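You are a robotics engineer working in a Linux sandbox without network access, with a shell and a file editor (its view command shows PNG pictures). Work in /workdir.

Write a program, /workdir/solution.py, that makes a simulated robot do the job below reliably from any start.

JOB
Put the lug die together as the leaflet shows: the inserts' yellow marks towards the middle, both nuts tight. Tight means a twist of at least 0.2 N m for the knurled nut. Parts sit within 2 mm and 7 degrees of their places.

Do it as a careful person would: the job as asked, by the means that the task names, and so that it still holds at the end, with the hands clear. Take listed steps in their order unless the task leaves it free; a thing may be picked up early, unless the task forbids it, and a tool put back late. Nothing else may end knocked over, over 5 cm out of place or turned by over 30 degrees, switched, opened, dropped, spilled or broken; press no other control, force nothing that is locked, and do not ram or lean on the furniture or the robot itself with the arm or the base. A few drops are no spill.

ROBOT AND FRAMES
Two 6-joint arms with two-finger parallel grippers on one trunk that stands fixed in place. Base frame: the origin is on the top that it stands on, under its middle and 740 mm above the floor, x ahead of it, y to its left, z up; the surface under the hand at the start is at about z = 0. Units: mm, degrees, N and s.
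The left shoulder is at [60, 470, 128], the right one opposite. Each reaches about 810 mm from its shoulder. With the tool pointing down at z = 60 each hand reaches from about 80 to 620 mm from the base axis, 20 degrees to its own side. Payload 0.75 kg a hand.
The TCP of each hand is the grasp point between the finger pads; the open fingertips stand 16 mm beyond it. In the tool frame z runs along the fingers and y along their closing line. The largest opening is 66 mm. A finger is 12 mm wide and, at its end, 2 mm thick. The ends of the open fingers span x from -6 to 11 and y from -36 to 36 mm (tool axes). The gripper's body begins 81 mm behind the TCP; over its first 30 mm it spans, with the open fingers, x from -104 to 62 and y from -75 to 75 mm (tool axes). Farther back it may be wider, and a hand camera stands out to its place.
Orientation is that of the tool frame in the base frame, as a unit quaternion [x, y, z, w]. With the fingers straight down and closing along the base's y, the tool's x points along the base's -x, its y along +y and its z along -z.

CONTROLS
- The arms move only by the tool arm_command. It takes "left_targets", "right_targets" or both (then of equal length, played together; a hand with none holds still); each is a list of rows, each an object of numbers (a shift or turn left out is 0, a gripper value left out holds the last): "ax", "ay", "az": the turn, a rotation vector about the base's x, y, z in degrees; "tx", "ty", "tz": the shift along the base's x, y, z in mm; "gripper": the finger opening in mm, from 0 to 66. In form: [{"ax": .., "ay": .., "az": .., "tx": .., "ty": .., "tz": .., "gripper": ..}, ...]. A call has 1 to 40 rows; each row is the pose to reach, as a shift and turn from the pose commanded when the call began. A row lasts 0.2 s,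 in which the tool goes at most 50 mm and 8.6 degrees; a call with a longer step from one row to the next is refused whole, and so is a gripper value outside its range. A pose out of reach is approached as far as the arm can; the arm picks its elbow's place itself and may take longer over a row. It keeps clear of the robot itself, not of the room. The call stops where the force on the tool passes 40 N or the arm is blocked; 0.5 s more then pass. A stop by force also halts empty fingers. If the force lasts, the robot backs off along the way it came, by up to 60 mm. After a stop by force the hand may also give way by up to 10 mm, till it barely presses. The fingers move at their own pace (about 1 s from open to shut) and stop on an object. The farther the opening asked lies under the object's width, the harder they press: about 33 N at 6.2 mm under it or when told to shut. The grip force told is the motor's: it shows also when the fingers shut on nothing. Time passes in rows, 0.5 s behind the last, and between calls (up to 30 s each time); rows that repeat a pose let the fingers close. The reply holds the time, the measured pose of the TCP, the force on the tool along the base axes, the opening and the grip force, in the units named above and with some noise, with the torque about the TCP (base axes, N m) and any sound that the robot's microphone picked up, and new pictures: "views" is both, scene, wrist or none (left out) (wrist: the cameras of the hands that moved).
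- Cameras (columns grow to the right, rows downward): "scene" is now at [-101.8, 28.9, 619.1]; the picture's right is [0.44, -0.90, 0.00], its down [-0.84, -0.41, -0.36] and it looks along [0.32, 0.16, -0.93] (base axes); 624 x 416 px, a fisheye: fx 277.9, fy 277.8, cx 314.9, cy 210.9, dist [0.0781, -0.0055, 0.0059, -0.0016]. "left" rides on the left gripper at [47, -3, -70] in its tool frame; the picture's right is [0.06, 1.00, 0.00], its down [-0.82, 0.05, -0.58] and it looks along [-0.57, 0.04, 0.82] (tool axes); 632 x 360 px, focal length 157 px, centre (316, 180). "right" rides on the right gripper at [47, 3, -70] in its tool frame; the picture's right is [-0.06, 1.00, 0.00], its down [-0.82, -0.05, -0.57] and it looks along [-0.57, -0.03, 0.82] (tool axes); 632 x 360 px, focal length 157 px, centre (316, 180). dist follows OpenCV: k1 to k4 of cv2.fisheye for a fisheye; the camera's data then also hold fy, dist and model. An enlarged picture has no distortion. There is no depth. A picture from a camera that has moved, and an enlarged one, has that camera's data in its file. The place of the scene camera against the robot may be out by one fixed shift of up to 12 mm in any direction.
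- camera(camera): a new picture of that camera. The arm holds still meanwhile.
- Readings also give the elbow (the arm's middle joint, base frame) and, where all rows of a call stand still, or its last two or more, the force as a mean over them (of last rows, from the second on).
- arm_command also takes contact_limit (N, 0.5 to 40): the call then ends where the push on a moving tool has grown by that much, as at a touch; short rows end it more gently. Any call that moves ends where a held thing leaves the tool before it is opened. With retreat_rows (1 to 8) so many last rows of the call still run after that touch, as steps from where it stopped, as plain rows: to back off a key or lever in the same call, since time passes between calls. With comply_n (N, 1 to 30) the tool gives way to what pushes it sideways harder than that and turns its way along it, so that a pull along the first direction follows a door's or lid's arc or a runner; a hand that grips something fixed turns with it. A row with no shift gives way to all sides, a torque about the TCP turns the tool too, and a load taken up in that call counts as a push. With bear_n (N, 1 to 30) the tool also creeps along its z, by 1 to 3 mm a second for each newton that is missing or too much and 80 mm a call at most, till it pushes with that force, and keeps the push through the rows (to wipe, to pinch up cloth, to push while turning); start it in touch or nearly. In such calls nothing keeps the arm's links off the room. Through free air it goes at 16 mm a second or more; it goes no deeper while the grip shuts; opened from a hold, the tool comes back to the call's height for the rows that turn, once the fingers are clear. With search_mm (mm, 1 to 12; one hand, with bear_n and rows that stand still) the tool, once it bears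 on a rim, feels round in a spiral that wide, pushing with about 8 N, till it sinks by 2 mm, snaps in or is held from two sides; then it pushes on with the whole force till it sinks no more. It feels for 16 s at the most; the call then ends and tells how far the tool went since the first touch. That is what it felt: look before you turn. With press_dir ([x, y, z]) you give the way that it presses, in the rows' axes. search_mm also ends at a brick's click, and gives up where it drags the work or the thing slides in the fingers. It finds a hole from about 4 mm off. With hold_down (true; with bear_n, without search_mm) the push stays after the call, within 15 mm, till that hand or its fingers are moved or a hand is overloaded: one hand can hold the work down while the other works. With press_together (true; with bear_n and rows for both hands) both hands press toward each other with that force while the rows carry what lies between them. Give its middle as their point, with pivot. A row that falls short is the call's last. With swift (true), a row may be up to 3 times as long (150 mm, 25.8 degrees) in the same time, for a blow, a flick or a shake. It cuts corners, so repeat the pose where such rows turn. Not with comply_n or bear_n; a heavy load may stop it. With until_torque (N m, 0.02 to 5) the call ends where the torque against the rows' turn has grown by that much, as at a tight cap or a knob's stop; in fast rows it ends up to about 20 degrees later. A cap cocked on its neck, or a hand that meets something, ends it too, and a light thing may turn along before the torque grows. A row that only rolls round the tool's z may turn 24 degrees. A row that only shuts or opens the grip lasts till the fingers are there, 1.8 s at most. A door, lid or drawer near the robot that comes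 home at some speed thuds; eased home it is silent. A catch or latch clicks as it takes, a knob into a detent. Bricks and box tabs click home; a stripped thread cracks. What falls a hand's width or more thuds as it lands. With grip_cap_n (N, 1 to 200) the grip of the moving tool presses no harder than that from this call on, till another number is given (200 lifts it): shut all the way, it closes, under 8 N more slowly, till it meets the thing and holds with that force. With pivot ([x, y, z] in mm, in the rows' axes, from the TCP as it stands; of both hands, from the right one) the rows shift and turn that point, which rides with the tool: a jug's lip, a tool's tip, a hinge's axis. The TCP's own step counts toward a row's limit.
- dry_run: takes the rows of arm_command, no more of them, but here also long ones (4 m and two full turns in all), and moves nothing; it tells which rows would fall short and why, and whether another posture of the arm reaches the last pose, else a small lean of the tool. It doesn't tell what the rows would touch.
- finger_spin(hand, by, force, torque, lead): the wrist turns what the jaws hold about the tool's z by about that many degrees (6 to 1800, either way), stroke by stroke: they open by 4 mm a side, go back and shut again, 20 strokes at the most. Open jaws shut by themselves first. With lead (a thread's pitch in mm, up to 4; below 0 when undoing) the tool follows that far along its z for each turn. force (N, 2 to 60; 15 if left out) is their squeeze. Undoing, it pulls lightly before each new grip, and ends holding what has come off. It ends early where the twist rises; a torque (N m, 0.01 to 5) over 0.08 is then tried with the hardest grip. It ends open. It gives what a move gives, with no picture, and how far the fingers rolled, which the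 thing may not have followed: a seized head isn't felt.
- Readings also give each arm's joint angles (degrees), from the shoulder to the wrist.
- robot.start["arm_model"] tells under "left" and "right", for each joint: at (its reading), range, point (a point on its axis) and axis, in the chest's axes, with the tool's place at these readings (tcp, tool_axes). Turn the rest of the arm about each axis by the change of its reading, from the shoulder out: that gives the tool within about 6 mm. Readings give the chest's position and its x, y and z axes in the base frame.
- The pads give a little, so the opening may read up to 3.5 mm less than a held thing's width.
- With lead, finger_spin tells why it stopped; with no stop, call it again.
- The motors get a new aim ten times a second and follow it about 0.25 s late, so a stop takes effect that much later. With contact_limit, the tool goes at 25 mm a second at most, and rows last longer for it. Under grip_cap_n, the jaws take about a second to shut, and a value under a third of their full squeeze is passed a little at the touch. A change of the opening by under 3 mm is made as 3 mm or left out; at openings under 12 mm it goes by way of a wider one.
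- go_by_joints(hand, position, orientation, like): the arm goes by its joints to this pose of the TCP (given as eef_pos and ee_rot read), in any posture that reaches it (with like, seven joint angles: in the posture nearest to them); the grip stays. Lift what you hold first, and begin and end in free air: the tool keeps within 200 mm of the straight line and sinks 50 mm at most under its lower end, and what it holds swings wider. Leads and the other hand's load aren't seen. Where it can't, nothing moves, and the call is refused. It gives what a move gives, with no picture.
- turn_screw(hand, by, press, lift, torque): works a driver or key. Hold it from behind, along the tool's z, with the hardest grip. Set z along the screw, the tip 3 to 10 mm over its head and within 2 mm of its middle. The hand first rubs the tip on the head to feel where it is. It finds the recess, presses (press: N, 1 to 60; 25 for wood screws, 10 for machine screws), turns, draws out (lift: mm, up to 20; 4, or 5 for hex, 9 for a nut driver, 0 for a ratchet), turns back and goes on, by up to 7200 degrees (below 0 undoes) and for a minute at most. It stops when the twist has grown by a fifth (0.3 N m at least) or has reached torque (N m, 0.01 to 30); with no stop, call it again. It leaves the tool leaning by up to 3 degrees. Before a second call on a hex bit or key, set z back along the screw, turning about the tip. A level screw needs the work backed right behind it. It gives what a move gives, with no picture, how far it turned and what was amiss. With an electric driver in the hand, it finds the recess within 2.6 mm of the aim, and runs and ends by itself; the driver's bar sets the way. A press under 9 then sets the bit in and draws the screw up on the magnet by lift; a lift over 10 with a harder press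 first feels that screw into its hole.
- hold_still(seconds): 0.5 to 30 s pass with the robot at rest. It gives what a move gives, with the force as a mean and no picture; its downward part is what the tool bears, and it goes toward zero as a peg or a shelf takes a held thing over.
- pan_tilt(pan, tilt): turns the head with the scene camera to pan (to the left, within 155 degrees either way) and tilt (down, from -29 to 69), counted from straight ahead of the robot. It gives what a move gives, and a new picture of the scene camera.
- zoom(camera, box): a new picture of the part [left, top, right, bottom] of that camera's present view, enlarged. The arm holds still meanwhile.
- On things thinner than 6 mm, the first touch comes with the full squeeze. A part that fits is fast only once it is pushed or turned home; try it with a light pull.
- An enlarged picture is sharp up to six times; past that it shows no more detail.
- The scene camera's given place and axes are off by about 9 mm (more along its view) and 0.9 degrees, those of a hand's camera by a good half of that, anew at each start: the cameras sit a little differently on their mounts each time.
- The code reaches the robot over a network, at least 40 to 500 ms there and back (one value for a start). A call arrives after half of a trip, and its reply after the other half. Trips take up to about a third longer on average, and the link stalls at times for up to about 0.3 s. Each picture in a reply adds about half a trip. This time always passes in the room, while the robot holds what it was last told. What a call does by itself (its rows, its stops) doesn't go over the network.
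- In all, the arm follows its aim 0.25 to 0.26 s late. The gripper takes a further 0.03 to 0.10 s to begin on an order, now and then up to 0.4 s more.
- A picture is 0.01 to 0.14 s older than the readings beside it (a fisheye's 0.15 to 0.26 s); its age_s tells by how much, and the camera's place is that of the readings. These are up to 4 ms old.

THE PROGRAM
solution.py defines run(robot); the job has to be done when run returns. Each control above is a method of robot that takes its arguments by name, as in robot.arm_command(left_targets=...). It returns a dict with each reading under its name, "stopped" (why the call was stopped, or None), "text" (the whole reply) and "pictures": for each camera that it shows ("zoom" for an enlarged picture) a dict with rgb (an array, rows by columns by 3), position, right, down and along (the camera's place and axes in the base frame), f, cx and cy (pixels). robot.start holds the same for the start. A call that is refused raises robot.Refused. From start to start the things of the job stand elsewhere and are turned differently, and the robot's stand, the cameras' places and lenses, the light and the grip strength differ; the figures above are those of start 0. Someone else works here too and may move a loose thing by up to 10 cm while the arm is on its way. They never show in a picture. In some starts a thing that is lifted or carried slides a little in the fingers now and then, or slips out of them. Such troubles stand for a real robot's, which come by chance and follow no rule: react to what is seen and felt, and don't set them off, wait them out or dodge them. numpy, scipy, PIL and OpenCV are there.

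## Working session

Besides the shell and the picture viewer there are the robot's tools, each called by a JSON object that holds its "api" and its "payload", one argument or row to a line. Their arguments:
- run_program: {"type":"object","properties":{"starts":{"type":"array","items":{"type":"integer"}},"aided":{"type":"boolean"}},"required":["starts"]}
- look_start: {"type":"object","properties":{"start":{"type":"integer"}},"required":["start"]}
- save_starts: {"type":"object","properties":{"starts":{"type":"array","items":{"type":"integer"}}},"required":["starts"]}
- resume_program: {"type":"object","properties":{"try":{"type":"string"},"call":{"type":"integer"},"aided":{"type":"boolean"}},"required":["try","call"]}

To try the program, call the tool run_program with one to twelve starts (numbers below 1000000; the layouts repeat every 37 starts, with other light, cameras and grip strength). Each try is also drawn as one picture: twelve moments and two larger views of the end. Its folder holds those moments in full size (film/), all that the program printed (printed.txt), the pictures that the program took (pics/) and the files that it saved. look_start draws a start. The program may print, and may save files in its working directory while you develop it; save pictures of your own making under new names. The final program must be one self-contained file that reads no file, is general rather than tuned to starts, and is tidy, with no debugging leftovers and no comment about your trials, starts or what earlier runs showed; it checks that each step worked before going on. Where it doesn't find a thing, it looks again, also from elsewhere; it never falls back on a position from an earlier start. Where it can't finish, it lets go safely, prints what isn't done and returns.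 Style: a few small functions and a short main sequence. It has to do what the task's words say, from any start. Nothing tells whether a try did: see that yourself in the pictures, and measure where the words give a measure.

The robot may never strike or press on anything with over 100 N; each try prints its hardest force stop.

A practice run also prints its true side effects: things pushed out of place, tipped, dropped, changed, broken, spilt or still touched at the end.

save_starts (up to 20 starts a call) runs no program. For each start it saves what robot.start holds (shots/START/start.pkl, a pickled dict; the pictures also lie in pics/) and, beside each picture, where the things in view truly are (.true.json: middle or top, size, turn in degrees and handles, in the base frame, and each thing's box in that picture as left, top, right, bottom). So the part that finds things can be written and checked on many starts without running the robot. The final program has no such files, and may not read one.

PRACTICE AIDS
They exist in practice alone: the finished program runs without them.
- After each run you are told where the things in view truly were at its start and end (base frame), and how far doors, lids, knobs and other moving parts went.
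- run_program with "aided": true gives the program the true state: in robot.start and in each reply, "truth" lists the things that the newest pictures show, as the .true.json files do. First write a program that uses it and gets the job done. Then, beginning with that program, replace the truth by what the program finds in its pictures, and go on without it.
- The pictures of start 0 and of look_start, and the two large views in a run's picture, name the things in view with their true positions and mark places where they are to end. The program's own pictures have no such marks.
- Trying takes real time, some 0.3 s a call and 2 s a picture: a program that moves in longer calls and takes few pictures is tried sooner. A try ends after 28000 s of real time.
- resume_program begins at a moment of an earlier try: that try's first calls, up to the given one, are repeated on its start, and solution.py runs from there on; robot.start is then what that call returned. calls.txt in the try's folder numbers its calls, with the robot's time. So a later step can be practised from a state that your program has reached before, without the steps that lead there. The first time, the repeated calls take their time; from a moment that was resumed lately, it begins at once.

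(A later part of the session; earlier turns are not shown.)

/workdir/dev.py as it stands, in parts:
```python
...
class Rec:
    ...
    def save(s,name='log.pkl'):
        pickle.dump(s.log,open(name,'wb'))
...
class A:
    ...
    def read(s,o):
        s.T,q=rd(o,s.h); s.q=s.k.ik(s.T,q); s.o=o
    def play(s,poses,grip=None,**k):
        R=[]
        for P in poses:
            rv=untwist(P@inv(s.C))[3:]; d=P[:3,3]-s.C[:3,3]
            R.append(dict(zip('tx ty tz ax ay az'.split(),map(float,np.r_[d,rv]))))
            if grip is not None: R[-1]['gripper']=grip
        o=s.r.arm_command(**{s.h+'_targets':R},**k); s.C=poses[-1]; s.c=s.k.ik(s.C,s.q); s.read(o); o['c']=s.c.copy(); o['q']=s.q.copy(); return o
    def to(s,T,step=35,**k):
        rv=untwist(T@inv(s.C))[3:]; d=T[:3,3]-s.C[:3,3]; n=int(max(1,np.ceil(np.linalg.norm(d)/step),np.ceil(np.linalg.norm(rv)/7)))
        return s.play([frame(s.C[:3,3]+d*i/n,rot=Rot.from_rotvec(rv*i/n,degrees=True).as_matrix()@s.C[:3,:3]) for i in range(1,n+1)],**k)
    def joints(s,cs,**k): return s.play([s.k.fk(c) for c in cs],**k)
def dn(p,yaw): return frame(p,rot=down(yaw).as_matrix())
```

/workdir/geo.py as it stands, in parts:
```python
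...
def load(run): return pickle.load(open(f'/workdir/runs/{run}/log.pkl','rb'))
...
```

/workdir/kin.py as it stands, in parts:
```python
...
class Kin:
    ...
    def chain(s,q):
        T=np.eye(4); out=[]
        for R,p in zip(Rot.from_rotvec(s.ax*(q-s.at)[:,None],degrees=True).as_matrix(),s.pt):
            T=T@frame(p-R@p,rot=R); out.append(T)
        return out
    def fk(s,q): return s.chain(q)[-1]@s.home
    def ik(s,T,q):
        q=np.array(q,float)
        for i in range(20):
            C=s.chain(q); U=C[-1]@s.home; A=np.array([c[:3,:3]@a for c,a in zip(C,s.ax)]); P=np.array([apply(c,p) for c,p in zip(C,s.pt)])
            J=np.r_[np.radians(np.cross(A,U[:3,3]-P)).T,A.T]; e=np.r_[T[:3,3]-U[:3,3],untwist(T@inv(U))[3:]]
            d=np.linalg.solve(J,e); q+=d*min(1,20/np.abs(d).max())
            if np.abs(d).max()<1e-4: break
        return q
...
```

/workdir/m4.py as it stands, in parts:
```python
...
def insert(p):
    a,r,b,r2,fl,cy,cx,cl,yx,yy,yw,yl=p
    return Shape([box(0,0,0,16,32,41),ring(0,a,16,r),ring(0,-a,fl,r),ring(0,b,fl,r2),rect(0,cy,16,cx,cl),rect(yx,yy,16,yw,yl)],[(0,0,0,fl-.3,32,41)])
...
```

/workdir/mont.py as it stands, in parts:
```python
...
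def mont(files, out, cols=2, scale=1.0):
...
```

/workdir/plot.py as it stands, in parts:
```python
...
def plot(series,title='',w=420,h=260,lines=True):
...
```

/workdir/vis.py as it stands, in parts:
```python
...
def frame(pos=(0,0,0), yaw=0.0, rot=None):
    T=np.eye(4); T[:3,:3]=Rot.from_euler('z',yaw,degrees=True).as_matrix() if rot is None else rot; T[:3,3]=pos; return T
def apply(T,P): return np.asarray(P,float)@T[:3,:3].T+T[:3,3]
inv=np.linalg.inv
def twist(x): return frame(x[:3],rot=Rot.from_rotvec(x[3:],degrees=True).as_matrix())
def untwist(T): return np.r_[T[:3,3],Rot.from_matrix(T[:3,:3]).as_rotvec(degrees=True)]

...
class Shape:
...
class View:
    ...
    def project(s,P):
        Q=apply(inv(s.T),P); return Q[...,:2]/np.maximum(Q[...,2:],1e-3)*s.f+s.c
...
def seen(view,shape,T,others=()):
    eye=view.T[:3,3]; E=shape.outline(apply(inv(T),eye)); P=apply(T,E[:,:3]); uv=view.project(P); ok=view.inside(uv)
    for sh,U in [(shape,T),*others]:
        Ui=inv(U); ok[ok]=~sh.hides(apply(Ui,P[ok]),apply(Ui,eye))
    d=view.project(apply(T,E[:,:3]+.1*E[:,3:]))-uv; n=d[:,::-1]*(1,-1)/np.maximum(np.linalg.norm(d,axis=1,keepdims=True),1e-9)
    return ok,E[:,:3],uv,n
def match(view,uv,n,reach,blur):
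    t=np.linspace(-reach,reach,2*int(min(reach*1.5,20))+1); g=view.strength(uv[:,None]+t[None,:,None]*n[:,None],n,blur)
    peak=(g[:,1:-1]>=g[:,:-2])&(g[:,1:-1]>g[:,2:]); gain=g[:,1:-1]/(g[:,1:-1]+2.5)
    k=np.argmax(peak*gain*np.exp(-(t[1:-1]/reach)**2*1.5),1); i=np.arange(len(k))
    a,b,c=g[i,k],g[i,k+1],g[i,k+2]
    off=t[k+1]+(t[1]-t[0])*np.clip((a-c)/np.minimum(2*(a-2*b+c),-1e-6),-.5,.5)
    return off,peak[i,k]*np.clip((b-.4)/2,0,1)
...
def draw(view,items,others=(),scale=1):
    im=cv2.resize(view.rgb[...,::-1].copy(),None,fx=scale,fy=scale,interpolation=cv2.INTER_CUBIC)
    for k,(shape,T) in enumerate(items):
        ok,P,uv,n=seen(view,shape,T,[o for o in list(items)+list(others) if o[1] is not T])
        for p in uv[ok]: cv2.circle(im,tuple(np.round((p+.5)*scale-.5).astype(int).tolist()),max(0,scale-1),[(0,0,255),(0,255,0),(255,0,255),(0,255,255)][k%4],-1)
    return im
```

View /workdir/v/a.png

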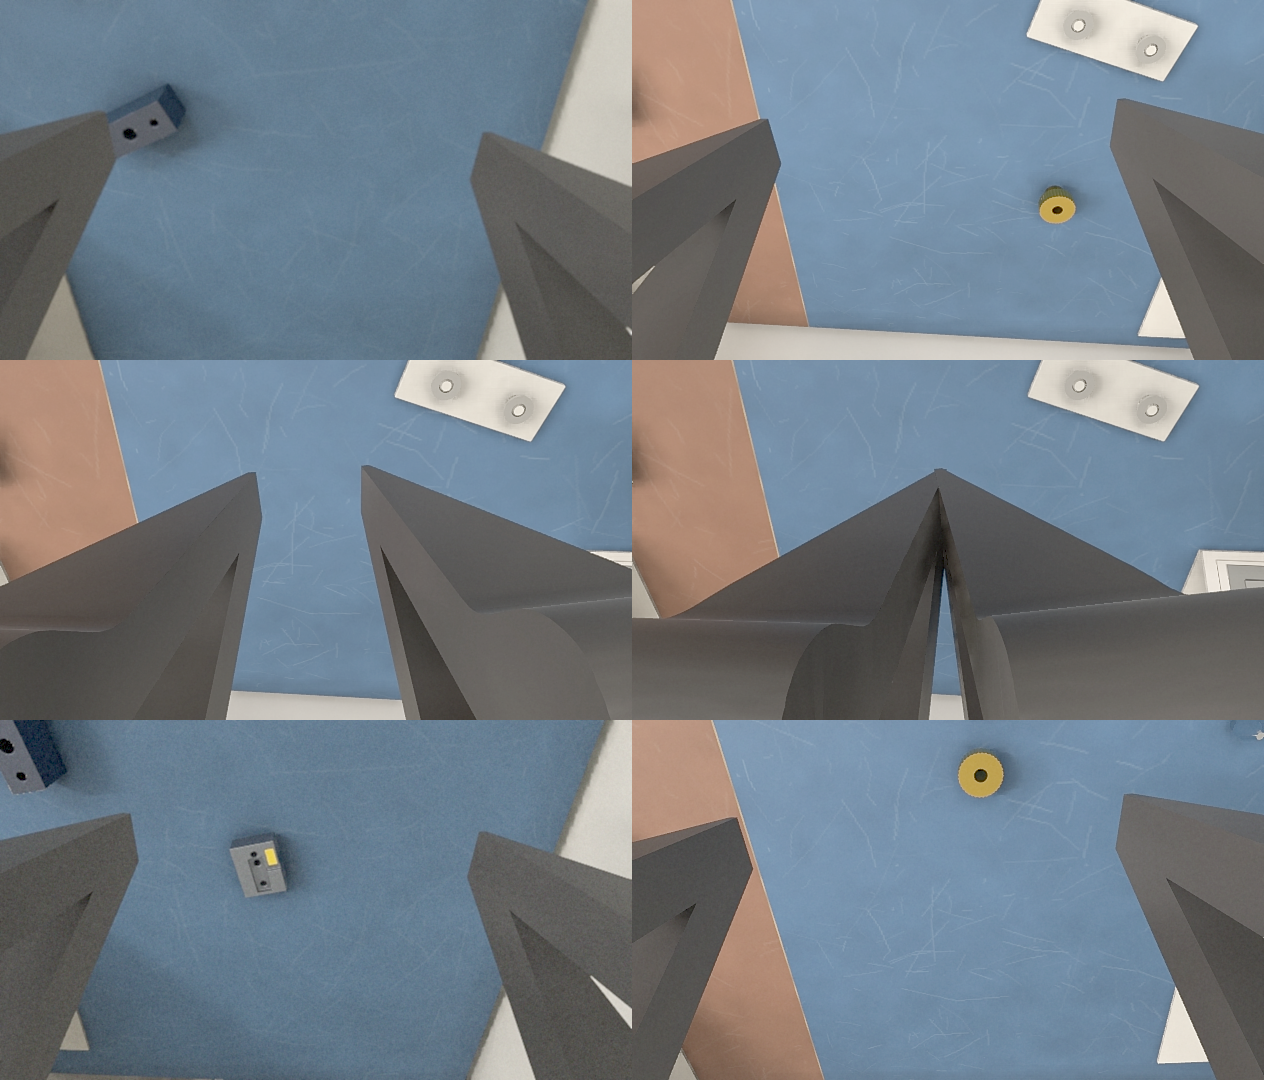

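```bash
cd /workdir; cat > m7.py <<'EOF'
from geo import *; from kin import *; from mont import mont
import vis
def line_fixed(a,b,step):
    a,b=np.array(a,float),np.array(b,float); L=np.linalg.norm(b-a); n=20
    return np.c_[a+np.outer((np.arange(n)+.5)/n,b-a),np.tile((b-a)/L,(n,1))]
data=pickle.load(open('cal.pkl','rb')); obs=[]; mounts=[]
for (s,h),(k,M,T0,res,ls) in data.items():
    good=[(q,C,sd) for q,C,qq,sd in res if qq>.6]
    def R(x): return np.array([untwist(C@inv(k.fk(q+x[:6])@M@twist(x[6:12]))@T0@twist(np.r_[x[12:14],0,0,0,x[14]])) for q,C,sd in good])
    W=np.array([1/np.hypot(sd,[.3,.3,.3,.1,.1,.1]) for q,C,sd in good]); pri=np.r_[[3]*6,[4]*3,[.6]*3,.5,.5,.5]
    x=least_squares(lambda x:np.r_[(R(x)*W).ravel(),x/pri],np.zeros(15),loss='soft_l1').x
    Mt=M@twist(x[6:12]); L=load(f'006_start{s}'); mounts.append(Mt); print(s,h,Mt[:3,3])
    Z=[(o['pictures']['zoom'],L[i-1][2][h+'_finger_gap']) for i,(n,a,o) in enumerate(L) if n=='zoom' and a['box']==[216,115,416,229] and a['camera']==h]
    for z,g in Z[:3]: obs.append((len(mounts)-1,View(z,Mt),g))
def bp(v,uv,y):
    d=v.T[:3,:3]@np.r_[(np.array(uv)-v.c)/v.f,1]; return v.T[:3,3]+d*(y-v.T[1,3])/d[1]
v=obs[3][1]
for uv,y in (((134,119),-33),((149,163),-33),((485,99),33),((478,147),33),((80,359),-33),((560,359),33),((104,198),-33),((521,179),33)): print(bp(v,uv,y))
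def fingers(p,g):
    xa,xb,z,t,sf,ox,oy,y0=p; E=[]
    for s in (1,-1):
        y=s*(g/2+y0)
        E+=[line_fixed((xa-.5,y,z),(xb+.5,y,z),1),line_fixed((xb,y,z),(xb-sf*22,y,z-22),1),line_fixed((xa,y+s*t,z),(xa+ox*18,y+s*(t+oy*18),z-18),1)]
    return Shape(E)
p=np.array([6,-6,16,1.2,.35,.3,.55,0]); D=np.zeros((8,6))
for reach in (30,20,12,8,5,4,3):
    O=[]
    for m,v,g in obs:
        v.T=mounts[m]@twist(D[m]); ok,P,uv,n=seen(v,fingers(p,g),np.eye(4)); off,w=match(v,uv[ok],n[ok],reach,2. if reach>8 else 1); O.append((ok,uv[ok]+off[:,None]*n[ok],n[ok],w))
    def res(x):
        r=[(x[8:].reshape(8,6)/[.7,.7,.7,.2,.2,.2]).ravel()*3,[x[7]*30]]
        for (m,v,g),(ok,uv,n,w) in zip(obs,O):
            v.T=mounts[m]@twist(x[8+6*m:][:6]); r.append(((v.project(fingers(x[:8],g).edges[ok,:3])-uv)*n).sum(1)*np.sqrt(w))
        return np.concatenate(r)
    x=least_squares(res,np.r_[p,D.ravel()],loss='soft_l1',f_scale=max(1,reach/4),max_nfev=8).x; p=x[:8]; D=x[8:].reshape(8,6); print(p,np.median(np.abs(res(x))))
print(D)
ims=[]
for m,v,g in obs[3:6:2]+obs[6:9:2]:
    v.rgb=(255*(v.rgb/255.)**.55).astype('u1'); ims.append(draw(v,[(fingers(p,g),np.eye(4))]))
mont(ims,'v/a.png',2)
EOF
time python3 m7.py
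```

```text
0 left [ 46.39   1.34 -65.56]
0 right [ 47.34   3.68 -71.39]
1 left [ 46.29  -1.35 -72.6 ]
1 right [ 38.76   5.28 -68.22]
2 left [ 42.54  -0.98 -71.48]
2 right [ 42.29   1.02 -66.22]
4 left [ 44.8   -2.09 -71.47]
4 right [ 41.87   6.43 -71.37]
[  8.36 -33.    14.18]
[ -1.83 -33.    15.12]
[ 8.02 33.   15.51]
[-2.1 33.  15.4]
[ -9.03 -33.   -26.97]
[ -9.54  33.   -29.41]
[  4.05 -33.    -5.82]
[ 4.31 33.   -6.47]
[ 8.02 -2.31 16.57 -1.51  0.1   0.18  0.46  0.75] 0.8445095492499433
[ 8.02 -2.24 15.51  0.58  0.14  0.2   0.45  0.3 ] 0.52568126261199
[ 8.02 -2.31 15.55  0.75  0.14  0.2   0.44  0.32] 0.5003470524801719
[ 8.09 -2.26 15.45  0.78  0.14  0.2   0.44  0.28] 0.4672490690986088
[ 8.13 -2.11 15.2   0.96  0.15  0.2   0.44  0.21] 0.41479750848964125
[ 8.18 -1.97 14.98  1.12  0.15  0.2   0.44  0.15] 0.3382874107400118
[ 8.22 -1.85 14.79  1.28  0.16  0.2   0.44  0.09] 0.2729543830004872
[[ 0.36 -0.39  0.74  0.01 -0.03  0.11]
 [ 0.08  0.34 -0.83 -0.01  0.01  0.16]
 [ 0.04  0.65 -0.64 -0.03 -0.01  0.05]
 [-0.21 -0.86  1.15  0.02 -0.01  0.01]
 [ 0.03  0.34 -0.19 -0.02  0.   -0.18]
 [-0.16 -0.29  0.39  0.    0.03 -0.02]
 [-0.02  0.57 -0.59 -0.01 -0.04  0.05]
 [-0.11 -0.29  0.26  0.03  0.    0.02]]
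real	0m11.045s
user	0m13.785s
sys	0m0.320s
```

```bash
cd /workdir; cat > solution.py <<'EOF'
import sys, os
sys.path.insert(0,'/workdir')
from dev import *
def run(robot):
    r=Rec(robot)
    a=A(r,'left'); a.C[:3,:3]=dn((0,0,0),0)[:3,:3]; a.to(dn((250,230,100),10)); a.play([a.C]*3)
    rad=np.array([190,-240,0])/np.hypot(190,240); tan=np.array([-rad[1],rad[0],0])
    for mode in (0,1,2):
        for d in (tan,rad,np.array([0,0,-1.])):
            a.to(dn(np.array([250,230,100])-8*d,10)); a.to(dn((250,230,100),10)); a.play([a.C]*10)
            for i in range(1,13):
                T=dn(np.array([250,230,100])+d*i*.3,10)
                pre=[[],[T@frame(yaw=2)],[frame((0,0,2.5))@T]][mode]
                o=a.play(pre+[T,T,T]); o['tag']=(mode,d,i,T)
    r.save()
EOF
```

```text
(no output)
```

{"api": "run_program", "payload": {
  "starts": [0]
}}

```text
start 0: the program ran to its end; ended at 229 s after 137 calls; force stops 0; side effects: none; picture: runs/007_start0/film.png
truly, at the start (base frame, mm): die base middle [222.0, -64.0, 43.0], turned 106.0 degrees; spacer rail middle [396.0, 303.0, 17.0], turned 27.0 degrees; spacer rail middle [105.0, 20.0, 17.0], turned -118.0 degrees; ejector plate middle [270.0, 154.0, 5.0], turned 155.0 degrees; ejector pin middle [257.0, -207.0, 32.0], turned -92.0 degrees; ejector pin middle [256.0, -240.0, 32.0], turned -92.0 degrees; return spring middle [100.0, -193.0, 12.0], turned -45.0 degrees; return spring middle [316.0, -187.0, 12.0], turned 5.0 degrees; holder plate middle [402.0, -91.0, 7.0], turned 112.0 degrees; runner block middle [26.0, 202.0, 8.0], turned 173.0 degrees; cavity insert middle [211.0, 307.0, 8.0], turned -34.0 degrees; cavity insert middle [290.0, 274.0, 8.0], turned -6.0 degrees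; sprue cone middle [65.0, -290.0, 15.0], turned -135.0 degrees; washer middle [366.0, -280.0, 15.0], turned -105.0 degrees; washer middle [353.0, -328.0, 15.0], turned -105.0 degrees; knurled nut middle [404.0, 178.0, 11.0], turned 163.0 degrees
truly, at the end (base frame, mm): die base middle [222.0, -64.0, 43.0], turned 106.0 degrees; spacer rail middle [396.0, 303.0, 17.0], turned 27.0 degrees; spacer rail middle [105.0, 20.0, 17.0], turned -118.0 degrees; ejector plate middle [270.0, 154.0, 5.0], turned 155.0 degrees; ejector pin middle [257.0, -207.0, 32.0], turned -92.0 degrees; ejector pin middle [256.0, -240.0, 32.0], turned -92.0 degrees; return spring middle [100.0, -193.0, 12.0], turned -45.0 degrees; return spring middle [316.0, -187.0, 12.0], turned 5.0 degrees; holder plate middle [402.0, -91.0, 7.0], turned 112.0 degrees; runner block middle [26.0, 202.0, 8.0], turned 173.0 degrees; cavity insert middle [211.0, 307.0, 8.0], turned -34.0 degrees; cavity insert middle [290.0, 274.0, 8.0], turned -6.0 degrees; sprue cone middle [65.0, -290.0, 15.0], turned -135.0 degrees; washer middle [366.0, -280.0, 15.0], turned -105.0 degrees; washer middle [353.0, -328.0, 15.0], turned -105.0 degrees; knurled nut middle [404.0, 178.0, 11.0], turned 163.0 degrees
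```

```bash
cd /workdir; cat > m3.py <<'EOF'
from geo import *; from kin import *; from plot import plot; from mont import mont
L=load('007_start0'); S=[o for n,a,o in L if 'tag' in o]; h='left'; ims=[]
rad=np.array([190,-240,0])/np.hypot(190,240); tan=np.array([-rad[1],rad[0],0]); A=np.array([tan,rad,[0,0,-1]])
for b in range(9):
    O=S[12*b:12*b+12]; P=np.array([A@(np.array(o['left_eef_pos'])-(250,230,100)) for o in O]); x=np.arange(1,13)*.3
    ims.append(plot([(x,P[:,i]-P[0,i]) for i in range(3)],f'mode {b//3} dir {b%3} '+str(P[0]),h=220))
    print(b,O[-1]['c']-O[-1]['q'])
mont(ims,'v/a.png',3)
print(S[5]['text'][:400])
EOF
python3 m3.py
```

```text
0 [-0.37  0.07  0.34  0.39 -1.14 -0.41]
1 [-0.08  0.37  0.08  0.38 -1.18  0.  ]
2 [-0.21  0.04  0.63  0.45 -1.5  -0.16]
3 [-0.25 -0.12  0.19  0.43 -1.06 -0.19]
4 [-0.14  0.41 -0.11  0.28 -1.09  0.22]
5 [-0.12  0.17  0.46  0.39 -1.37  0.07]
6 [-0.18 -0.07  0.29  0.29 -1.42 -0.06]
7 [ 0.04  0.39 -0.    0.24 -1.34  0.06]
8 [-0.08  0.15  0.48  0.31 -1.68  0.03]
time_s: 18.2
left_eef_pos: [249.5, 231.9, 102.3]
left_ee_rot: [-0.086, 0.996, 0.007, 0.0]
left_wrist_force: [-2.0, 2.7, -0.1]
left_mean force: [-2.44, 2.24, 0.0]
left_torque: [-0.05, -0.04, 0.0]
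left_finger_gap: 65.9
left_gripper_force: 0.0
left_joint angles: [51.8, -4.4, 0.0, 120.0, -0.4, 65.1, 61.8]
left_elbow: [82.0, 442.1, 432.1]
right_eef_pos: [277.4, -346.9, 335.0]
right_ee_rot: [-0.002, 1.0
```

View /workdir/v/a.png

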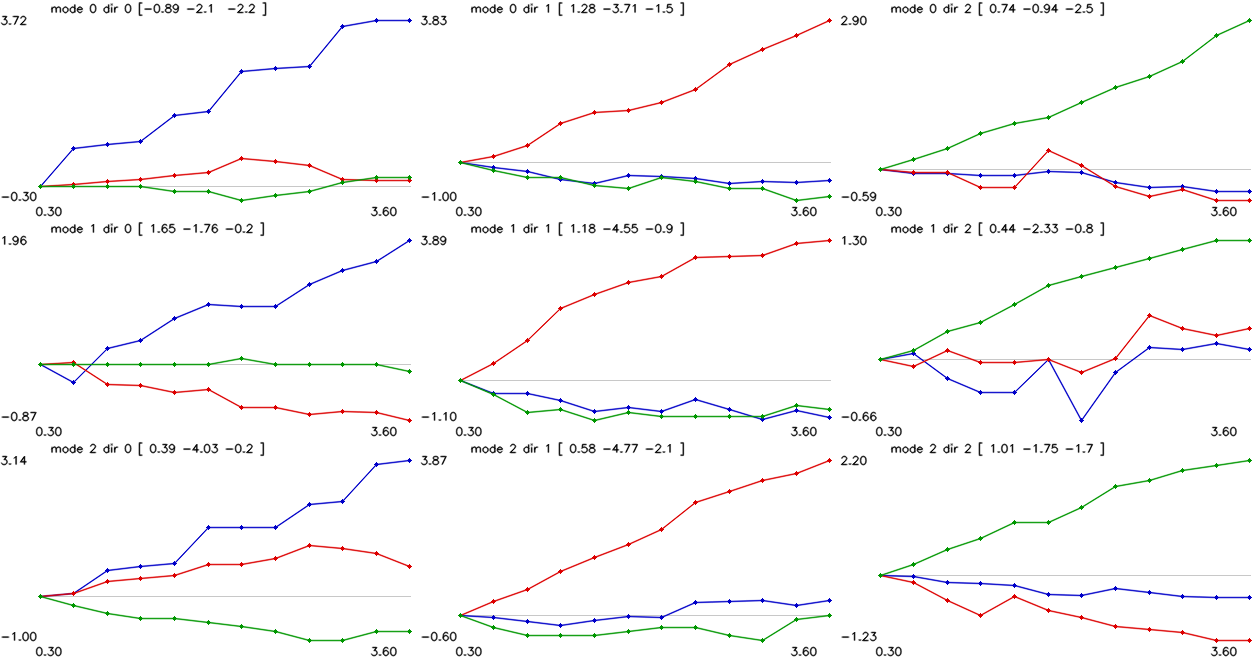

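```bash
cd /workdir; cat > solution.py <<'EOF'
import sys, os
sys.path.insert(0,'/workdir')
from dev import *
def gbj(a,T):
    o=a.r.go_by_joints(hand=a.h,position=[float(v) for v in T[:3,3]],orientation=[float(v) for v in Rot.from_matrix(T[:3,:3]).as_quat()]); a.C=T; a.c=a.k.ik(T,a.q); a.read(o); o['c']=a.c.copy(); o['q']=a.q.copy(); return o
def run(robot):
    r=Rec(robot)
    a=A(r,'left'); T0=dn((250,130,110),10); o=gbj(a,T0); print(o['text'],o['real'],a.c-a.q); c0=a.c.copy()
    for mode in (0,1,2):
        for j in (0,2,3,4):
            gbj(a,a.k.fk(c0-np.eye(6)[j]*2))
            for i in range(16):
                c=c0+np.eye(6)[j]*(i if i<9 else 16-i)*(.1 if j==0 else .15); T=a.k.fk(c)
                o=gbj(a,T) if mode==2 else a.play([[],[T@frame(yaw=4)]][mode]+[T,T])
                o['tag']=(mode,j,i)
    print(o['text'],o['real'])
    r.save()
EOF
```

```text
(no output)
```

{"api": "run_program", "payload": {
  "starts": [0]
}}

```text
start 0: the program ran to its end; ended at 269 s after 205 calls; force stops 0; side effects: none; picture: runs/008_start0/film.png
truly, at the start (base frame, mm): die base middle [222.0, -64.0, 43.0], turned 106.0 degrees; spacer rail middle [396.0, 303.0, 17.0], turned 27.0 degrees; spacer rail middle [105.0, 20.0, 17.0], turned -118.0 degrees; ejector plate middle [270.0, 154.0, 5.0], turned 155.0 degrees; ejector pin middle [257.0, -207.0, 32.0], turned -92.0 degrees; ejector pin middle [256.0, -240.0, 32.0], turned -92.0 degrees; return spring middle [100.0, -193.0, 12.0], turned -45.0 degrees; return spring middle [316.0, -187.0, 12.0], turned 5.0 degrees; holder plate middle [402.0, -91.0, 7.0], turned 112.0 degrees; runner block middle [26.0, 202.0, 8.0], turned 173.0 degrees; cavity insert middle [211.0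, 307.0, 8.0], turned -34.0 degrees; cavity insert middle [290.0, 274.0, 8.0], turned -6.0 degrees; sprue cone middle [65.0, -290.0, 15.0], turned -135.0 degrees; washer middle [366.0, -280.0, 15.0], turned -105.0 degrees; washer middle [353.0, -328.0, 15.0], turned -105.0 degrees; knurled nut middle [404.0, 178.0, 11.0], turned 163.0 degrees
truly, at the end (base frame, mm): die base middle [222.0, -64.0, 43.0], turned 106.0 degrees; spacer rail middle [396.0, 303.0, 17.0], turned 27.0 degrees; spacer rail middle [105.0, 20.0, 17.0], turned -118.0 degrees; ejector plate middle [270.0, 154.0, 5.0], turned 155.0 degrees; ejector pin middle [257.0, -207.0, 32.0], turned -92.0 degrees; ejector pin middle [256.0, -240.0, 32.0], turned -92.0 degrees; return spring middle [100.0, -193.0, 12.0], turned -45.0 degrees; return spring middle [316.0, -187.0, 12.0], turned 5.0 degrees; holder plate middle [402.0, -91.0, 7.0], turned 112.0 degrees; runner block middle [26.0, 202.0, 8.0], turned 173.0 degrees; cavity insert middle [211.0, 307.0, 8.0], turned -34.0 degrees; cavity insert middle [290.0, 274.0, 8.0], turned -6.0 degrees; sprue cone middle [65.0, -290.0, 15.0], turned -135.0 degrees; washer middle [366.0, -280.0, 15.0], turned -105.0 degrees; washer middle [353.0, -328.0, 15.0], turned -105.0 degrees; knurled nut middle [404.0, 178.0, 11.0], turned 163.0 degrees
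time_s: 2.1
left_eef_pos: [251.2, 131.3, 109.2]
left_ee_rot: [-0.088, 0.996, 0.002, 0.002]
left_wrist_force: [1.6, -0.8, 3.1]
left_torque: [0.27, 0.07, -0.04]
left_finger_gap: 65.9
left_gripper_force: 0.1
left_joint angles: [60.7, 9.6, 0.0, 100.9, -0.2, 69.7, 70.8]
left_elbow: [113.2, 374.9, 413.8]
right_eef_pos: [277.6, -346.9, 335.1]
right_ee_rot: [-0.002, 1.0, -0.002, -0.003]
right_wrist_force: [-1.0, 0.1, -1.4]
right_torque: [0.06, -0.12, 0.0]
right_finger_gap: 65.9
right_gripper_force: 0.1
right_joint angles: [29.4, -16.9, 0.0, 87.0, 0.1, 110.5, 29.2]
right_elbow: [33.9, -485.1, 432.1]
chest position: [-0.1, -0.2, 127.9]
chest axes: [[1.0, 0.0, 0.0], [0.0, 1.0, 0.0], [0.0, 0.0, 1.0]]
head pan, tilt: [26.4, 68.8] 1.1166141033172607 [ 0.09 -0.03 -0.13  0.32  0.04 -0.12]
time_s: 268.4
left_eef_pos: [247.9, 133.1, 102.8]
left_ee_rot: [-0.089, 0.996, 0.013, -0.006]
left_wrist_force: [-1.5, 3.8, -1.3]
left_torque: [0.11, 0.03, -0.04]
left_finger_gap: 65.9
left_gripper_force: 0.0
left_joint angles: [60.8, 10.3, 0.0, 101.2, 0.1, 70.2, 71.0]
left_elbow: [114.8, 372.1, 411.9]
right_eef_pos: [277.2, -346.8, 335.5]
right_ee_rot: [-0.002, 1.0, -0.002, -0.003]
right_wrist_force: [0.4, 0.2, 0.5]
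right_torque: [-0.06, -0.02, -0.01]
right_finger_gap: 65.9
right_gripper_force: 0.1
right_joint angles: [29.5, -17.0, 0.0, 86.9, 0.0, 110.5, 29.3]
right_elbow: [33.3, -485.2, 432.0]
chest position: [-0.1, -0.2, 127.9]
chest axes: [[1.0, 0.0, 0.0], [0.0, 1.0, 0.0], [0.0, 0.0, 1.0]]
head pan, tilt: [26.4, 68.8] 0.4908938407897949
```

```bash
cd /workdir; cat > m3.py <<'EOF'
from geo import *; from kin import *; from plot import plot; from mont import mont
L=load('008_start0'); S=[o for n,a,o in L if 'tag' in o]; h='left'; ims=[]; c0=S[0]['c']
for b in range(12):
    O=S[16*b:16*b+16]; j=O[0]['tag'][1]; x=np.arange(16); Q=np.array([o['q']-c0 for o in O])
    ims.append(plot([(x,Q[:,i]-Q[0,i]*(i!=j)) for i in range(5)]+[(x,[o['c'][j]-c0[j] for o in O])],f'mode {b//4} joint {j} dt %.1f'%(O[5]['time_s']-O[4]['time_s']),w=330,h=240))
mont(ims,'v/a.png',4)
EOF
python3 m3.py; grep -v '^left_\|^right\|^chest\|^head' runs/008_start0/printed.txt
```

```text
time_s: 2.1
time_s: 268.4
```

View /workdir/v/a.png

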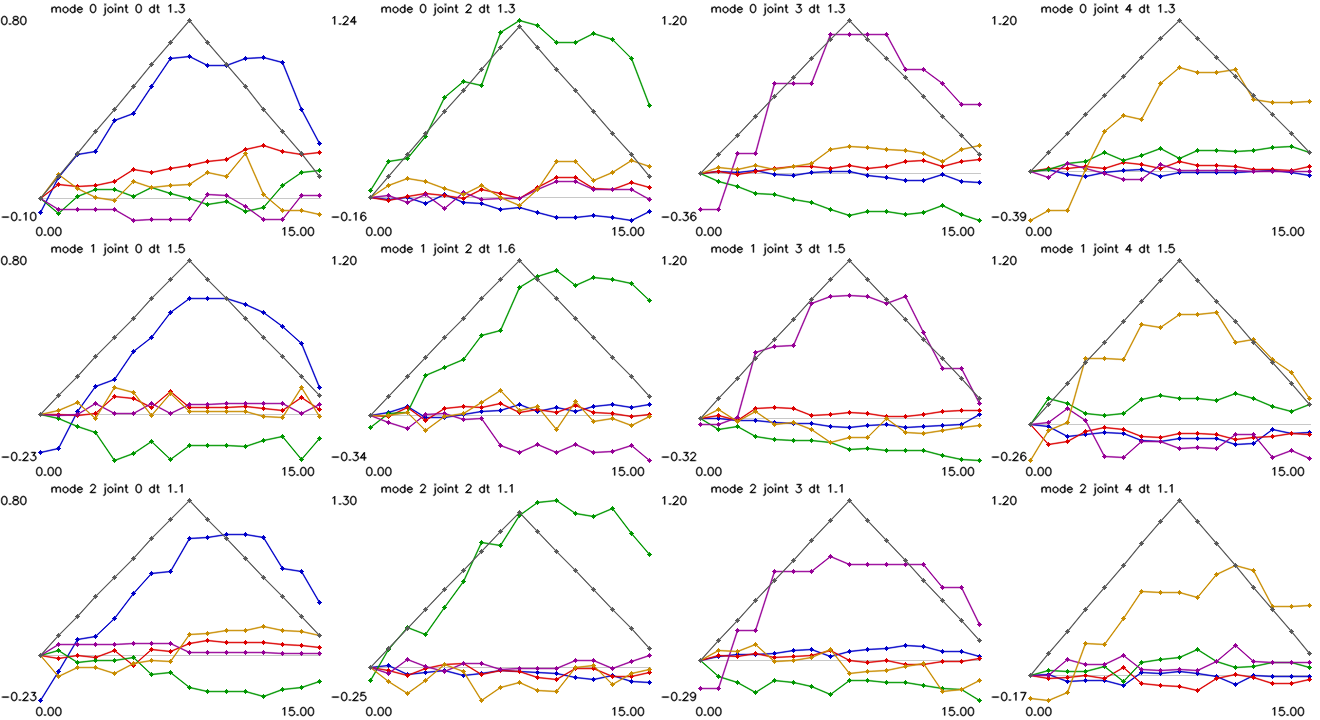

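```bash
cd /workdir; cat > m3.py <<'EOF'
from geo import *; from kin import *
L=load('008_start0'); k=Kin(L[0][2],'left'); S=[o for n,a,o in L if 'tag' in o]; h='left'; c0=S[0]['c']
def tau(o):
    C=k.chain(o['q']); A=np.array([c_[:3,:3]@a_ for c_,a_ in zip(C,k.ax)]); P=np.array([apply(c_,p) for c_,p in zip(C,k.pt)])
    return np.r_[np.cross(A[:3],P[4]-P[:3])@o.get(h+'_mean force',o[h+'_wrist_force'])/1000,A[3:]@o[h+'_torque']]
for b in (0,2,6,3):
    print(b)
    for o in S[16*b:16*b+16]:
        j=o['tag'][1]; print('%.2f %.2f'%(o['c'][j]-c0[j],o['q'][j]-c0[j]),tau(o),o['c']-o['q'])
EOF
python3 m3.py
```

```text
0
0.00 -0.06 [-0.11 -0.81 -0.03 -0.03  0.01  0.  ] [ 0.06 -0.34 -0.18  0.09  0.06 -0.3 ]
0.10 0.09 [-0.59 -0.79 -0.61 -0.04  0.07 -0.05] [ 0.01 -0.41 -0.11  0.14 -0.05 -0.35]
0.20 0.20 [-0.24 -0.49 -0.38 -0.01  0.01  0.01] [ 0.   -0.4  -0.18  0.14  0.01 -0.23]
0.30 0.21 [-0.09 -0.69  0.47 -0.01 -0.23  0.04] [ 0.09 -0.4  -0.22  0.14  0.05 -0.24]
0.40 0.35 [-0.15 -0.05  0.08  0.   -0.08 -0.01] [ 0.05 -0.42 -0.22  0.14  0.06 -0.27]
0.50 0.38 [ 0.02 -0.21  0.02  0.03 -0.13 -0.  ] [ 0.12 -0.47 -0.18  0.19 -0.02 -0.31]
0.60 0.50 [-0.3  -1.04  0.12  0.01 -0.07 -0.01] [ 0.1  -0.46 -0.22  0.19  0.01 -0.21]
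0.70 0.63 [-0.11 -0.75  0.76 -0.03 -0.27  0.02] [ 0.07 -0.48 -0.2   0.18 -0.   -0.34]
0.80 0.64 [-0.56 -0.81  0.28  0.03 -0.23  0.04] [ 0.16 -0.49 -0.18  0.18 -0.01 -0.34]
0.70 0.60 [-0.2  -0.5   0.41 -0.02 -0.21  0.03] [ 0.1  -0.51 -0.15  0.07 -0.06 -0.26]
0.60 0.60 [-0.03 -0.33 -0.11  0.01 -0.16 -0.  ] [ 0.   -0.52 -0.16  0.07 -0.04 -0.03]
0.50 0.63 [-0.   -0.89 -0.34 -0.02 -0.08  0.01] [-0.13 -0.57 -0.12  0.12 -0.14  0.04]
0.40 0.63 [ 0.13 -0.87 -1.54 -0.03  0.27 -0.03] [-0.23 -0.58 -0.13  0.18  0.04 -0.21]
0.30 0.61 [ 0.17 -0.26 -0.62 -0.06  0.15 -0.04] [-0.31 -0.56 -0.23  0.19  0.11 -0.19]
0.20 0.40 [ 0.18 -0.22 -0.69 -0.04  0.17 -0.02] [-0.2  -0.54 -0.29  0.07  0.11 -0.18]
0.10 0.25 [-0.22 -0.22 -0.07 -0.02  0.15  0.02] [-0.15 -0.55 -0.3   0.08  0.13 -0.03]
2
-0.00 -0.28 [-0.35 -0.45  1.02 -0.07 -0.24 -0.05] [ 0.01 -0.64 -0.55  0.28  0.05  0.04]
0.15 -0.28 [ 0.18 -0.19  1.17 -0.04 -0.28  0.01] [-0.   -0.66 -0.48  0.43  0.    0.03]
0.30 0.16 [ 0.19 -0.56  0.93 -0.05 -0.25  0.04] [ 0.   -0.64 -0.45  0.14  0.01  0.07]
0.45 0.16 [-0.15 -0.27  0.64  0.01 -0.1   0.02] [-0.01 -0.66 -0.39  0.29 -0.02  0.06]
0.60 0.70 [ 0.08 -0.61  0.59 -0.05 -0.09 -0.  ] [ 0.02 -0.68 -0.39 -0.1   0.02  0.28]
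0.75 0.70 [-0.21 -0.28  0.75 -0.06 -0.1  -0.03] [ 0.02 -0.7  -0.34  0.05 -0.01  0.17]
0.90 0.70 [-0.06 -0.13  1.13 -0.1  -0.3  -0.02] [ 0.   -0.7  -0.32  0.2  -0.03  0.27]
1.05 1.09 [ 0.09 -0.14  0.76 -0.09 -0.07 -0.07] [-0.01 -0.69 -0.27 -0.04 -0.14  0.16]
1.20 1.09 [ 0.26 -0.37  0.28 -0.06 -0.05 -0.07] [-0.   -0.7  -0.22  0.11 -0.16  0.17]
1.05 1.09 [ 0.13 -0.37  0.02 -0.03 -0.   -0.02] [ 0.02 -0.68 -0.25 -0.04 -0.15  0.08]
0.90 1.09 [ 0.02 -0.36 -0.09  0.01  0.02  0.03] [ 0.04 -0.69 -0.25 -0.19 -0.14  0.1 ]
0.75 0.81 [-0.12 -0.22 -0.23  0.06  0.06 -0.01] [ 0.06 -0.74 -0.23 -0.06 -0.13  0.03]
0.60 0.81 [-0.03 -0.68 -0.31  0.04  0.07  0.04] [ 0.06 -0.75 -0.24 -0.21 -0.11  0.03]
0.45 0.70 [0.07 0.14 0.07 0.06 0.1  0.03] [ 0.02 -0.7  -0.3  -0.25 -0.05 -0.06]
0.30 0.54 [ 0.01 -0.29  0.55  0.08  0.01 -0.  ] [ 0.07 -0.74 -0.23 -0.24 -0.14 -0.06]
0.15 0.54 [ 0.04 -0.42  0.52  0.05 -0.03  0.06] [ 0.08 -0.75 -0.19 -0.39 -0.17 -0.06]
6
-0.00 -0.05 [-0.18  0.27  1.15 -0.06 -0.01  0.  ] [-0.08 -0.81 -0.52  0.05 -0.16  0.26]
0.15 -0.05 [-0.13 -0.23  0.36 -0.06  0.18 -0.04] [-0.08 -0.83 -0.43  0.2  -0.23  0.26]
0.30 0.00 [ 0.15  0.4  -0.36 -0.07  0.21 -0.04] [-0.06 -0.8  -0.45  0.3  -0.13  0.3 ]
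0.45 0.50 [-0.09  0.2  -0.29 -0.    0.26 -0.02] [-0.06 -0.88 -0.38 -0.05 -0.21  0.36]
0.60 0.55 [-0.07 -0.24  0.1  -0.09  0.29 -0.07] [-0.04 -0.9  -0.36  0.05 -0.11  0.51]
0.75 0.55 [-0.23  0.06  1.39 -0.06 -0.25 -0.05] [-0.04 -0.89 -0.35  0.2  -0.13  0.06]
0.90 0.87 [ 0.16 -0.15 -0.43 -0.02  0.28 -0.04] [-0.04 -0.83 -0.35  0.03 -0.07  0.4 ]
1.05 0.93 [-0.08  0.2   1.19 -0.08 -0.26 -0.03] [-0.02 -0.84 -0.33  0.12  0.03  0.22]
1.20 0.93 [ 0.18  0.01  0.2  -0.08 -0.11 -0.07] [-0.01 -0.85 -0.28  0.27 -0.01 -0.  ]
1.05 0.93 [ 0.19  0.28  0.72 -0.07 -0.28 -0.09] [-0.02 -0.85 -0.29  0.12 -0.01  0.21]
0.90 0.87 [ 0.12  0.36  0.46 -0.05 -0.14 -0.03] [-0.03 -0.83 -0.27  0.03 -0.15  0.52]
0.75 0.92 [ 0.13  0.33  0.63 -0.03 -0.28 -0.01] [-0.   -0.83 -0.27 -0.17 -0.05  0.68]
0.60 0.65 [-0.09  0.02  0.3  -0.06 -0.14 -0.06] [-0.02 -0.84 -0.27 -0.05 -0.05  0.57]
0.45 0.38 [ 0.03  0.19  0.25  0.07 -0.09  0.02] [-0.02 -0.86 -0.24  0.07 -0.07  0.13]
0.30 0.38 [ 0.05  0.4   0.33 -0.05 -0.14 -0.04] [-0.03 -0.87 -0.2  -0.08 -0.09  0.35]
0.15 0.11 [-0.43  0.38  0.39  0.08 -0.1   0.02] [-0.11 -0.87 -0.2   0.04 -0.1  -0.17]
3
0.00 -0.39 [ 0.16  0.47 -0.6   0.02 -0.26 -0.  ] [ 0.03 -0.72 -0.23 -0.13  0.39 -0.14]
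0.15 -0.32 [-0.04  0.65 -0.41 -0.01 -0.24 -0.03] [ 0.01 -0.74 -0.24 -0.08  0.47 -0.17]
0.30 -0.31 [ 0.03  0.14 -0.51 -0.01 -0.26 -0.02] [ 0.05 -0.73 -0.29 -0.2   0.61 -0.09]
0.45 0.01 [ 0.19  0.56 -0.72 -0.04 -0.23 -0.01] [ 0.07 -0.75 -0.31 -0.16  0.44 -0.09]
0.60 0.32 [-0.05  0.7   0.45 -0.01 -0.27 -0.03] [ 0.03 -0.74 -0.38 -0.12  0.28 -0.14]
0.75 0.44 [ 0.24  0.24  0.01 -0.03 -0.22  0.03] [ 0.02 -0.78 -0.31 -0.07  0.31 -0.17]
0.90 0.41 [ 0.02  0.92 -0.47 -0.01 -0.11  0.  ] [ 0.01 -0.77 -0.36 -0.07  0.49 -0.18]
1.05 0.70 [-0.02  0.29  0.66 -0.01 -0.29  0.04] [ 0.07 -0.73 -0.41 -0.19  0.35 -0.07]
1.20 0.82 [ 0.03  0.62 -0.55 -0.05 -0.17 -0.06] [ 0.04 -0.79 -0.33 -0.14  0.38 -0.13]
1.05 0.79 [-0.04  0.46  0.18  0.   -0.18 -0.01] [ 0.04 -0.76 -0.4  -0.14  0.26 -0.13]
0.90 0.79 [ 0.01  0.06  0.8  -0.05 -0.25 -0.04] [ 0.04 -0.76 -0.4  -0.14  0.11 -0.13]
0.75 0.80 [-0.38 -0.34  1.27  0.01 -0.29 -0.  ] [ 0.04 -0.75 -0.39 -0.14 -0.05 -0.13]
0.60 0.56 [ 0.   -0.33 -0.48 -0.05  0.3  -0.06] [ 0.03 -0.73 -0.39 -0.13  0.04 -0.13]
0.45 0.54 [ 0.09 -0.37 -0.56 -0.04  0.3   0.  ] [ 0.02 -0.73 -0.42 -0.13 -0.09 -0.15]
0.30 0.54 [ 0.27  0.03 -0.02 -0.03  0.16  0.02] [ 0.04 -0.72 -0.43 -0.13 -0.24 -0.13]
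0.15 0.55 [ 0.4  -0.78  0.17 -0.04  0.26  0.03] [ 0.06 -0.75 -0.38 -0.13 -0.4  -0.11]
```

```bash
cd /workdir; cat > solution.py <<'EOF'
import sys, os
sys.path.insert(0,'/workdir')
from dev import *
def gbj(a,T):
    o=a.r.go_by_joints(hand=a.h,position=[float(v) for v in T[:3,3]],orientation=[float(v) for v in Rot.from_matrix(T[:3,:3]).as_quat()]); a.C=T; a.c=a.k.ik(T,a.q); a.read(o); o['c']=a.c.copy(); o['q']=a.q.copy(); return o
PLAY=np.array([.25,.85,.45,.35,.4,.35])
def run(robot):
    r=Rec(robot); rng=np.random.default_rng(0)
    A(r,'left').to(dn((300,450,260),0)); A(r,'right').to(dn((300,-450,260),0))
    for h,s in (('left',1),('right',-1)):
      a=A(r,h)
      for rep in range(4):
        for mode in range(4):
            T=dn((rng.uniform(180,300),s*rng.uniform(-30,80),rng.uniform(125,145)),rng.uniform(-60,60)-s*45)
            gbj(a,frame((0,0,25))@T); bias=np.array([0,-.7,-.3,0,0,0.]); scale=(1,.6,1,.6)[mode]; last=np.zeros(6)
            for i in range(8):
                if i==6: T=frame((0,0,-3))@T
                want=a.k.ik(T,a.q); e=want-a.q; push=scale*PLAY*np.clip(e/.1,-1,1); q0=a.q.copy()
                c=want+bias
                if i==0: o=a.joints([(c+a.c)/2,c+push,c+push]+[c]*(mode<2))
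                else: o=a.joints([c+push]*2+[c]*(mode<2))
                o['tag']=(h,mode,i,T,want,q0,c+push); bias+=.6*(want-a.q)
      a.to(dn((300,s*450,260),0))
    r.save()
EOF
```

```text
(no output)
```

{"api": "run_program", "payload": {
  "starts": [1,2,4]
}}

```text
start 1: the program ran to its end; ended at 392 s after 292 calls; force stops 0; side effects: none; picture: runs/009_start1/film.png
truly, at the start (base frame, mm): die base middle [283.0, 34.0, 43.0], turned -87.0 degrees; spacer rail middle [352.0, 225.0, 17.0], turned -77.0 degrees; spacer rail middle [151.0, 138.0, 17.0], turned -108.0 degrees; ejector plate middle [188.0, 332.0, 5.0], turned 22.0 degrees; return spring middle [33.0, -272.0, 12.0], turned 67.0 degrees; return spring middle [342.0, -160.0, 12.0], turned -45.0 degrees; holder plate middle [406.0, -55.0, 7.0], turned -91.0 degrees; runner block middle [419.0, 76.0, 8.0], turned 26.0 degrees; cavity insert middle [255.0, 200.0, 8.0], turned -170.0 degrees; cavity insert middle [434.0, 371.0, 8.0], turned 106.0 degrees; sprue cone middle [344.0, -225.0, 15.0], turned 145.0 degrees; washer middle [238.0, -256.0, 15.0], turned -90.0 degrees; washer middle [238.0, -306.0, 15.0], turned -90.0 degrees; knurled nut middle [223.0, -169.0, 11.0], turned -108.0 degrees; knurled nut middle [362.0, -384.0, 11.0], turned -75.0 degrees; washer rest middle [238.0, -281.0, 8.0], turned -90.0 degrees
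truly, at the end (base frame, mm): die base middle [283.0, 34.0, 43.0], turned -87.0 degrees; spacer rail middle [352.0, 225.0, 17.0], turned -77.0 degrees; spacer rail middle [151.0, 138.0, 17.0], turned -108.0 degrees; ejector plate middle [188.0, 332.0, 5.0], turned 22.0 degrees; return spring middle [33.0, -272.0, 12.0], turned 67.0 degrees; return spring middle [342.0, -160.0, 12.0], turned -45.0 degrees; holder plate middle [406.0, -55.0, 7.0], turned -91.0 degrees; runner block middle [419.0, 76.0, 8.0], turned 26.0 degrees; cavity insert middle [255.0, 200.0, 8.0], turned -170.0 degrees; cavity insert middle [434.0, 371.0, 8.0], turned 106.0 degrees; sprue cone middle [344.0, -225.0, 15.0], turned 145.0 degrees; washer middle [238.0, -256.0, 15.0], turned -90.0 degrees; washer middle [238.0, -306.0, 15.0], turned -90.0 degrees; knurled nut middle [223.0, -169.0, 11.0], turned -108.0 degrees; knurled nut middle [362.0, -384.0, 11.0], turned -75.0 degrees; washer rest middle [238.0, -281.0, 8.0], turned -90.0 degrees

start 2: the program ran to its end; ended at 336 s after 292 calls; force stops 0; side effects: none; picture: runs/009_start2/film.png
truly, at the start (base frame, mm): die base middle [229.0, -40.0, 43.0], turned -90.0 degrees; spacer rail middle [415.0, 134.0, 17.0], turned -75.0 degrees; spacer rail middle [321.0, 309.0, 17.0], turned 141.0 degrees; ejector plate middle [284.0, 183.0, 5.0], turned -169.0 degrees; ejector pin middle [254.0, -185.0, 32.0], turned -100.0 degrees; ejector pin middle [249.0, -218.0, 32.0], turned -100.0 degrees; ejector pin middle [243.0, -250.0, 32.0], turned -100.0 degrees; ejector pin middle [238.0, -283.0, 32.0], turned -100.0 degrees; return spring middle [143.0, -271.0, 12.0], turned -121.0 degrees; return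 spring middle [448.0, -335.0, 12.0], turned -31.0 degrees; holder plate middle [332.0, 18.0, 7.0], turned 88.0 degrees; runner block middle [423.0, 214.0, 8.0], turned 134.0 degrees; cavity insert middle [118.0, 12.0, 8.0], turned 89.0 degrees; cavity insert middle [406.0, 288.0, 8.0], turned -83.0 degrees; sprue cone middle [425.0, -287.0, 15.0], turned -53.0 degrees; washer middle [327.0, -189.0, 15.0], turned -95.0 degrees
truly, at the end (base frame, mm): die base middle [229.0, -40.0, 43.0], turned -90.0 degrees; spacer rail middle [415.0, 134.0, 17.0], turned -75.0 degrees; spacer rail middle [321.0, 309.0, 17.0], turned 141.0 degrees; ejector plate middle [284.0, 183.0, 5.0], turned -169.0 degrees; ejector pin middle [254.0, -185.0, 32.0], turned -100.0 degrees; ejector pin middle [249.0, -218.0, 32.0], turned -100.0 degrees; ejector pin middle [243.0, -250.0, 32.0], turned -100.0 degrees; ejector pin middle [238.0, -283.0, 32.0], turned -100.0 degrees; return spring middle [143.0, -271.0, 12.0], turned -121.0 degrees; return spring middle [448.0, -335.0, 12.0], turned -31.0 degrees; holder plate middle [332.0, 18.0, 7.0], turned 88.0 degrees; runner block middle [423.0, 214.0, 8.0], turned 134.0 degrees; cavity insert middle [118.0, 12.0, 8.0], turned 89.0 degrees; cavity insert middle [406.0, 288.0, 8.0], turned -83.0 degrees; core pin middle [215.0, -178.0, 17.0], turned -100.0 degrees; core pin middle [209.0, -211.0, 17.0], turned -100.0 degrees

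start 4: the program ran to its end; ended at 415 s after 292 calls; force stops 0; side effects: none; picture: runs/009_start4/film.png
truly, at the start (base frame, mm): die base middle [220.0, 13.0, 43.0], turned -81.0 degrees; spacer rail middle [306.0, 216.0, 17.0], turned 59.0 degrees; spacer rail middle [248.0, 359.0, 17.0], turned -153.0 degrees; ejector plate middle [349.0, 81.0, 5.0], turned 171.0 degrees; ejector pin middle [166.0, -231.0, 32.0], turned -73.0 degrees; ejector pin middle [176.0, -263.0, 32.0], turned -73.0 degrees; ejector pin middle [186.0, -294.0, 32.0], turned -73.0 degrees; ejector pin middle [196.0, -326.0, 32.0], turned -73.0 degrees; return spring middle [281.0, -136.0, 12.0], turned -18.0 degrees; return spring middle [520.0, -245.0, 12.0], turned -20.0 degrees; holder plate middle [413.0, 386.0, 7.0], turned 22.0 degrees; runner block middle [228.0, 270.0, 8.0], turned 119.0 degrees; cavity insert middle [178.0, 166.0, 8.0], turned -68.0 degrees; cavity insert middle [542.0, 289.0, 8.0], turned 141.0 degrees; sprue cone middle [309.0, -82.0, 15.0], turned 121.0 degrees; washer middle [298.0, -238.0, 15.0], turned -103.0 degrees
truly, at the end (base frame, mm): die base middle [220.0, 13.0, 43.0], turned -81.0 degrees; spacer rail middle [306.0, 216.0, 17.0], turned 59.0 degrees; spacer rail middle [248.0, 359.0, 17.0], turned -153.0 degrees; ejector plate middle [349.0, 81.0, 5.0], turned 171.0 degrees; ejector pin middle [166.0, -231.0, 32.0], turned -73.0 degrees; ejector pin middle [176.0, -263.0, 32.0], turned -73.0 degrees; ejector pin middle [186.0, -294.0, 32.0], turned -73.0 degrees; ejector pin middle [196.0, -326.0, 32.0], turned -73.0 degrees; return spring middle [281.0, -136.0, 12.0], turned -18.0 degrees; holder plate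 middle [413.0, 386.0, 7.0], turned 22.0 degrees; runner block middle [228.0, 270.0, 8.0], turned 119.0 degrees; cavity insert middle [178.0, 166.0, 8.0], turned -68.0 degrees; cavity insert middle [542.0, 289.0, 8.0], turned 141.0 degrees; sprue cone middle [309.0, -82.0, 15.0], turned 121.0 degrees; washer middle [298.0, -238.0, 15.0], turned -103.0 degrees; washer middle [287.0, -286.0, 15.0], turned -103.0 degrees
```

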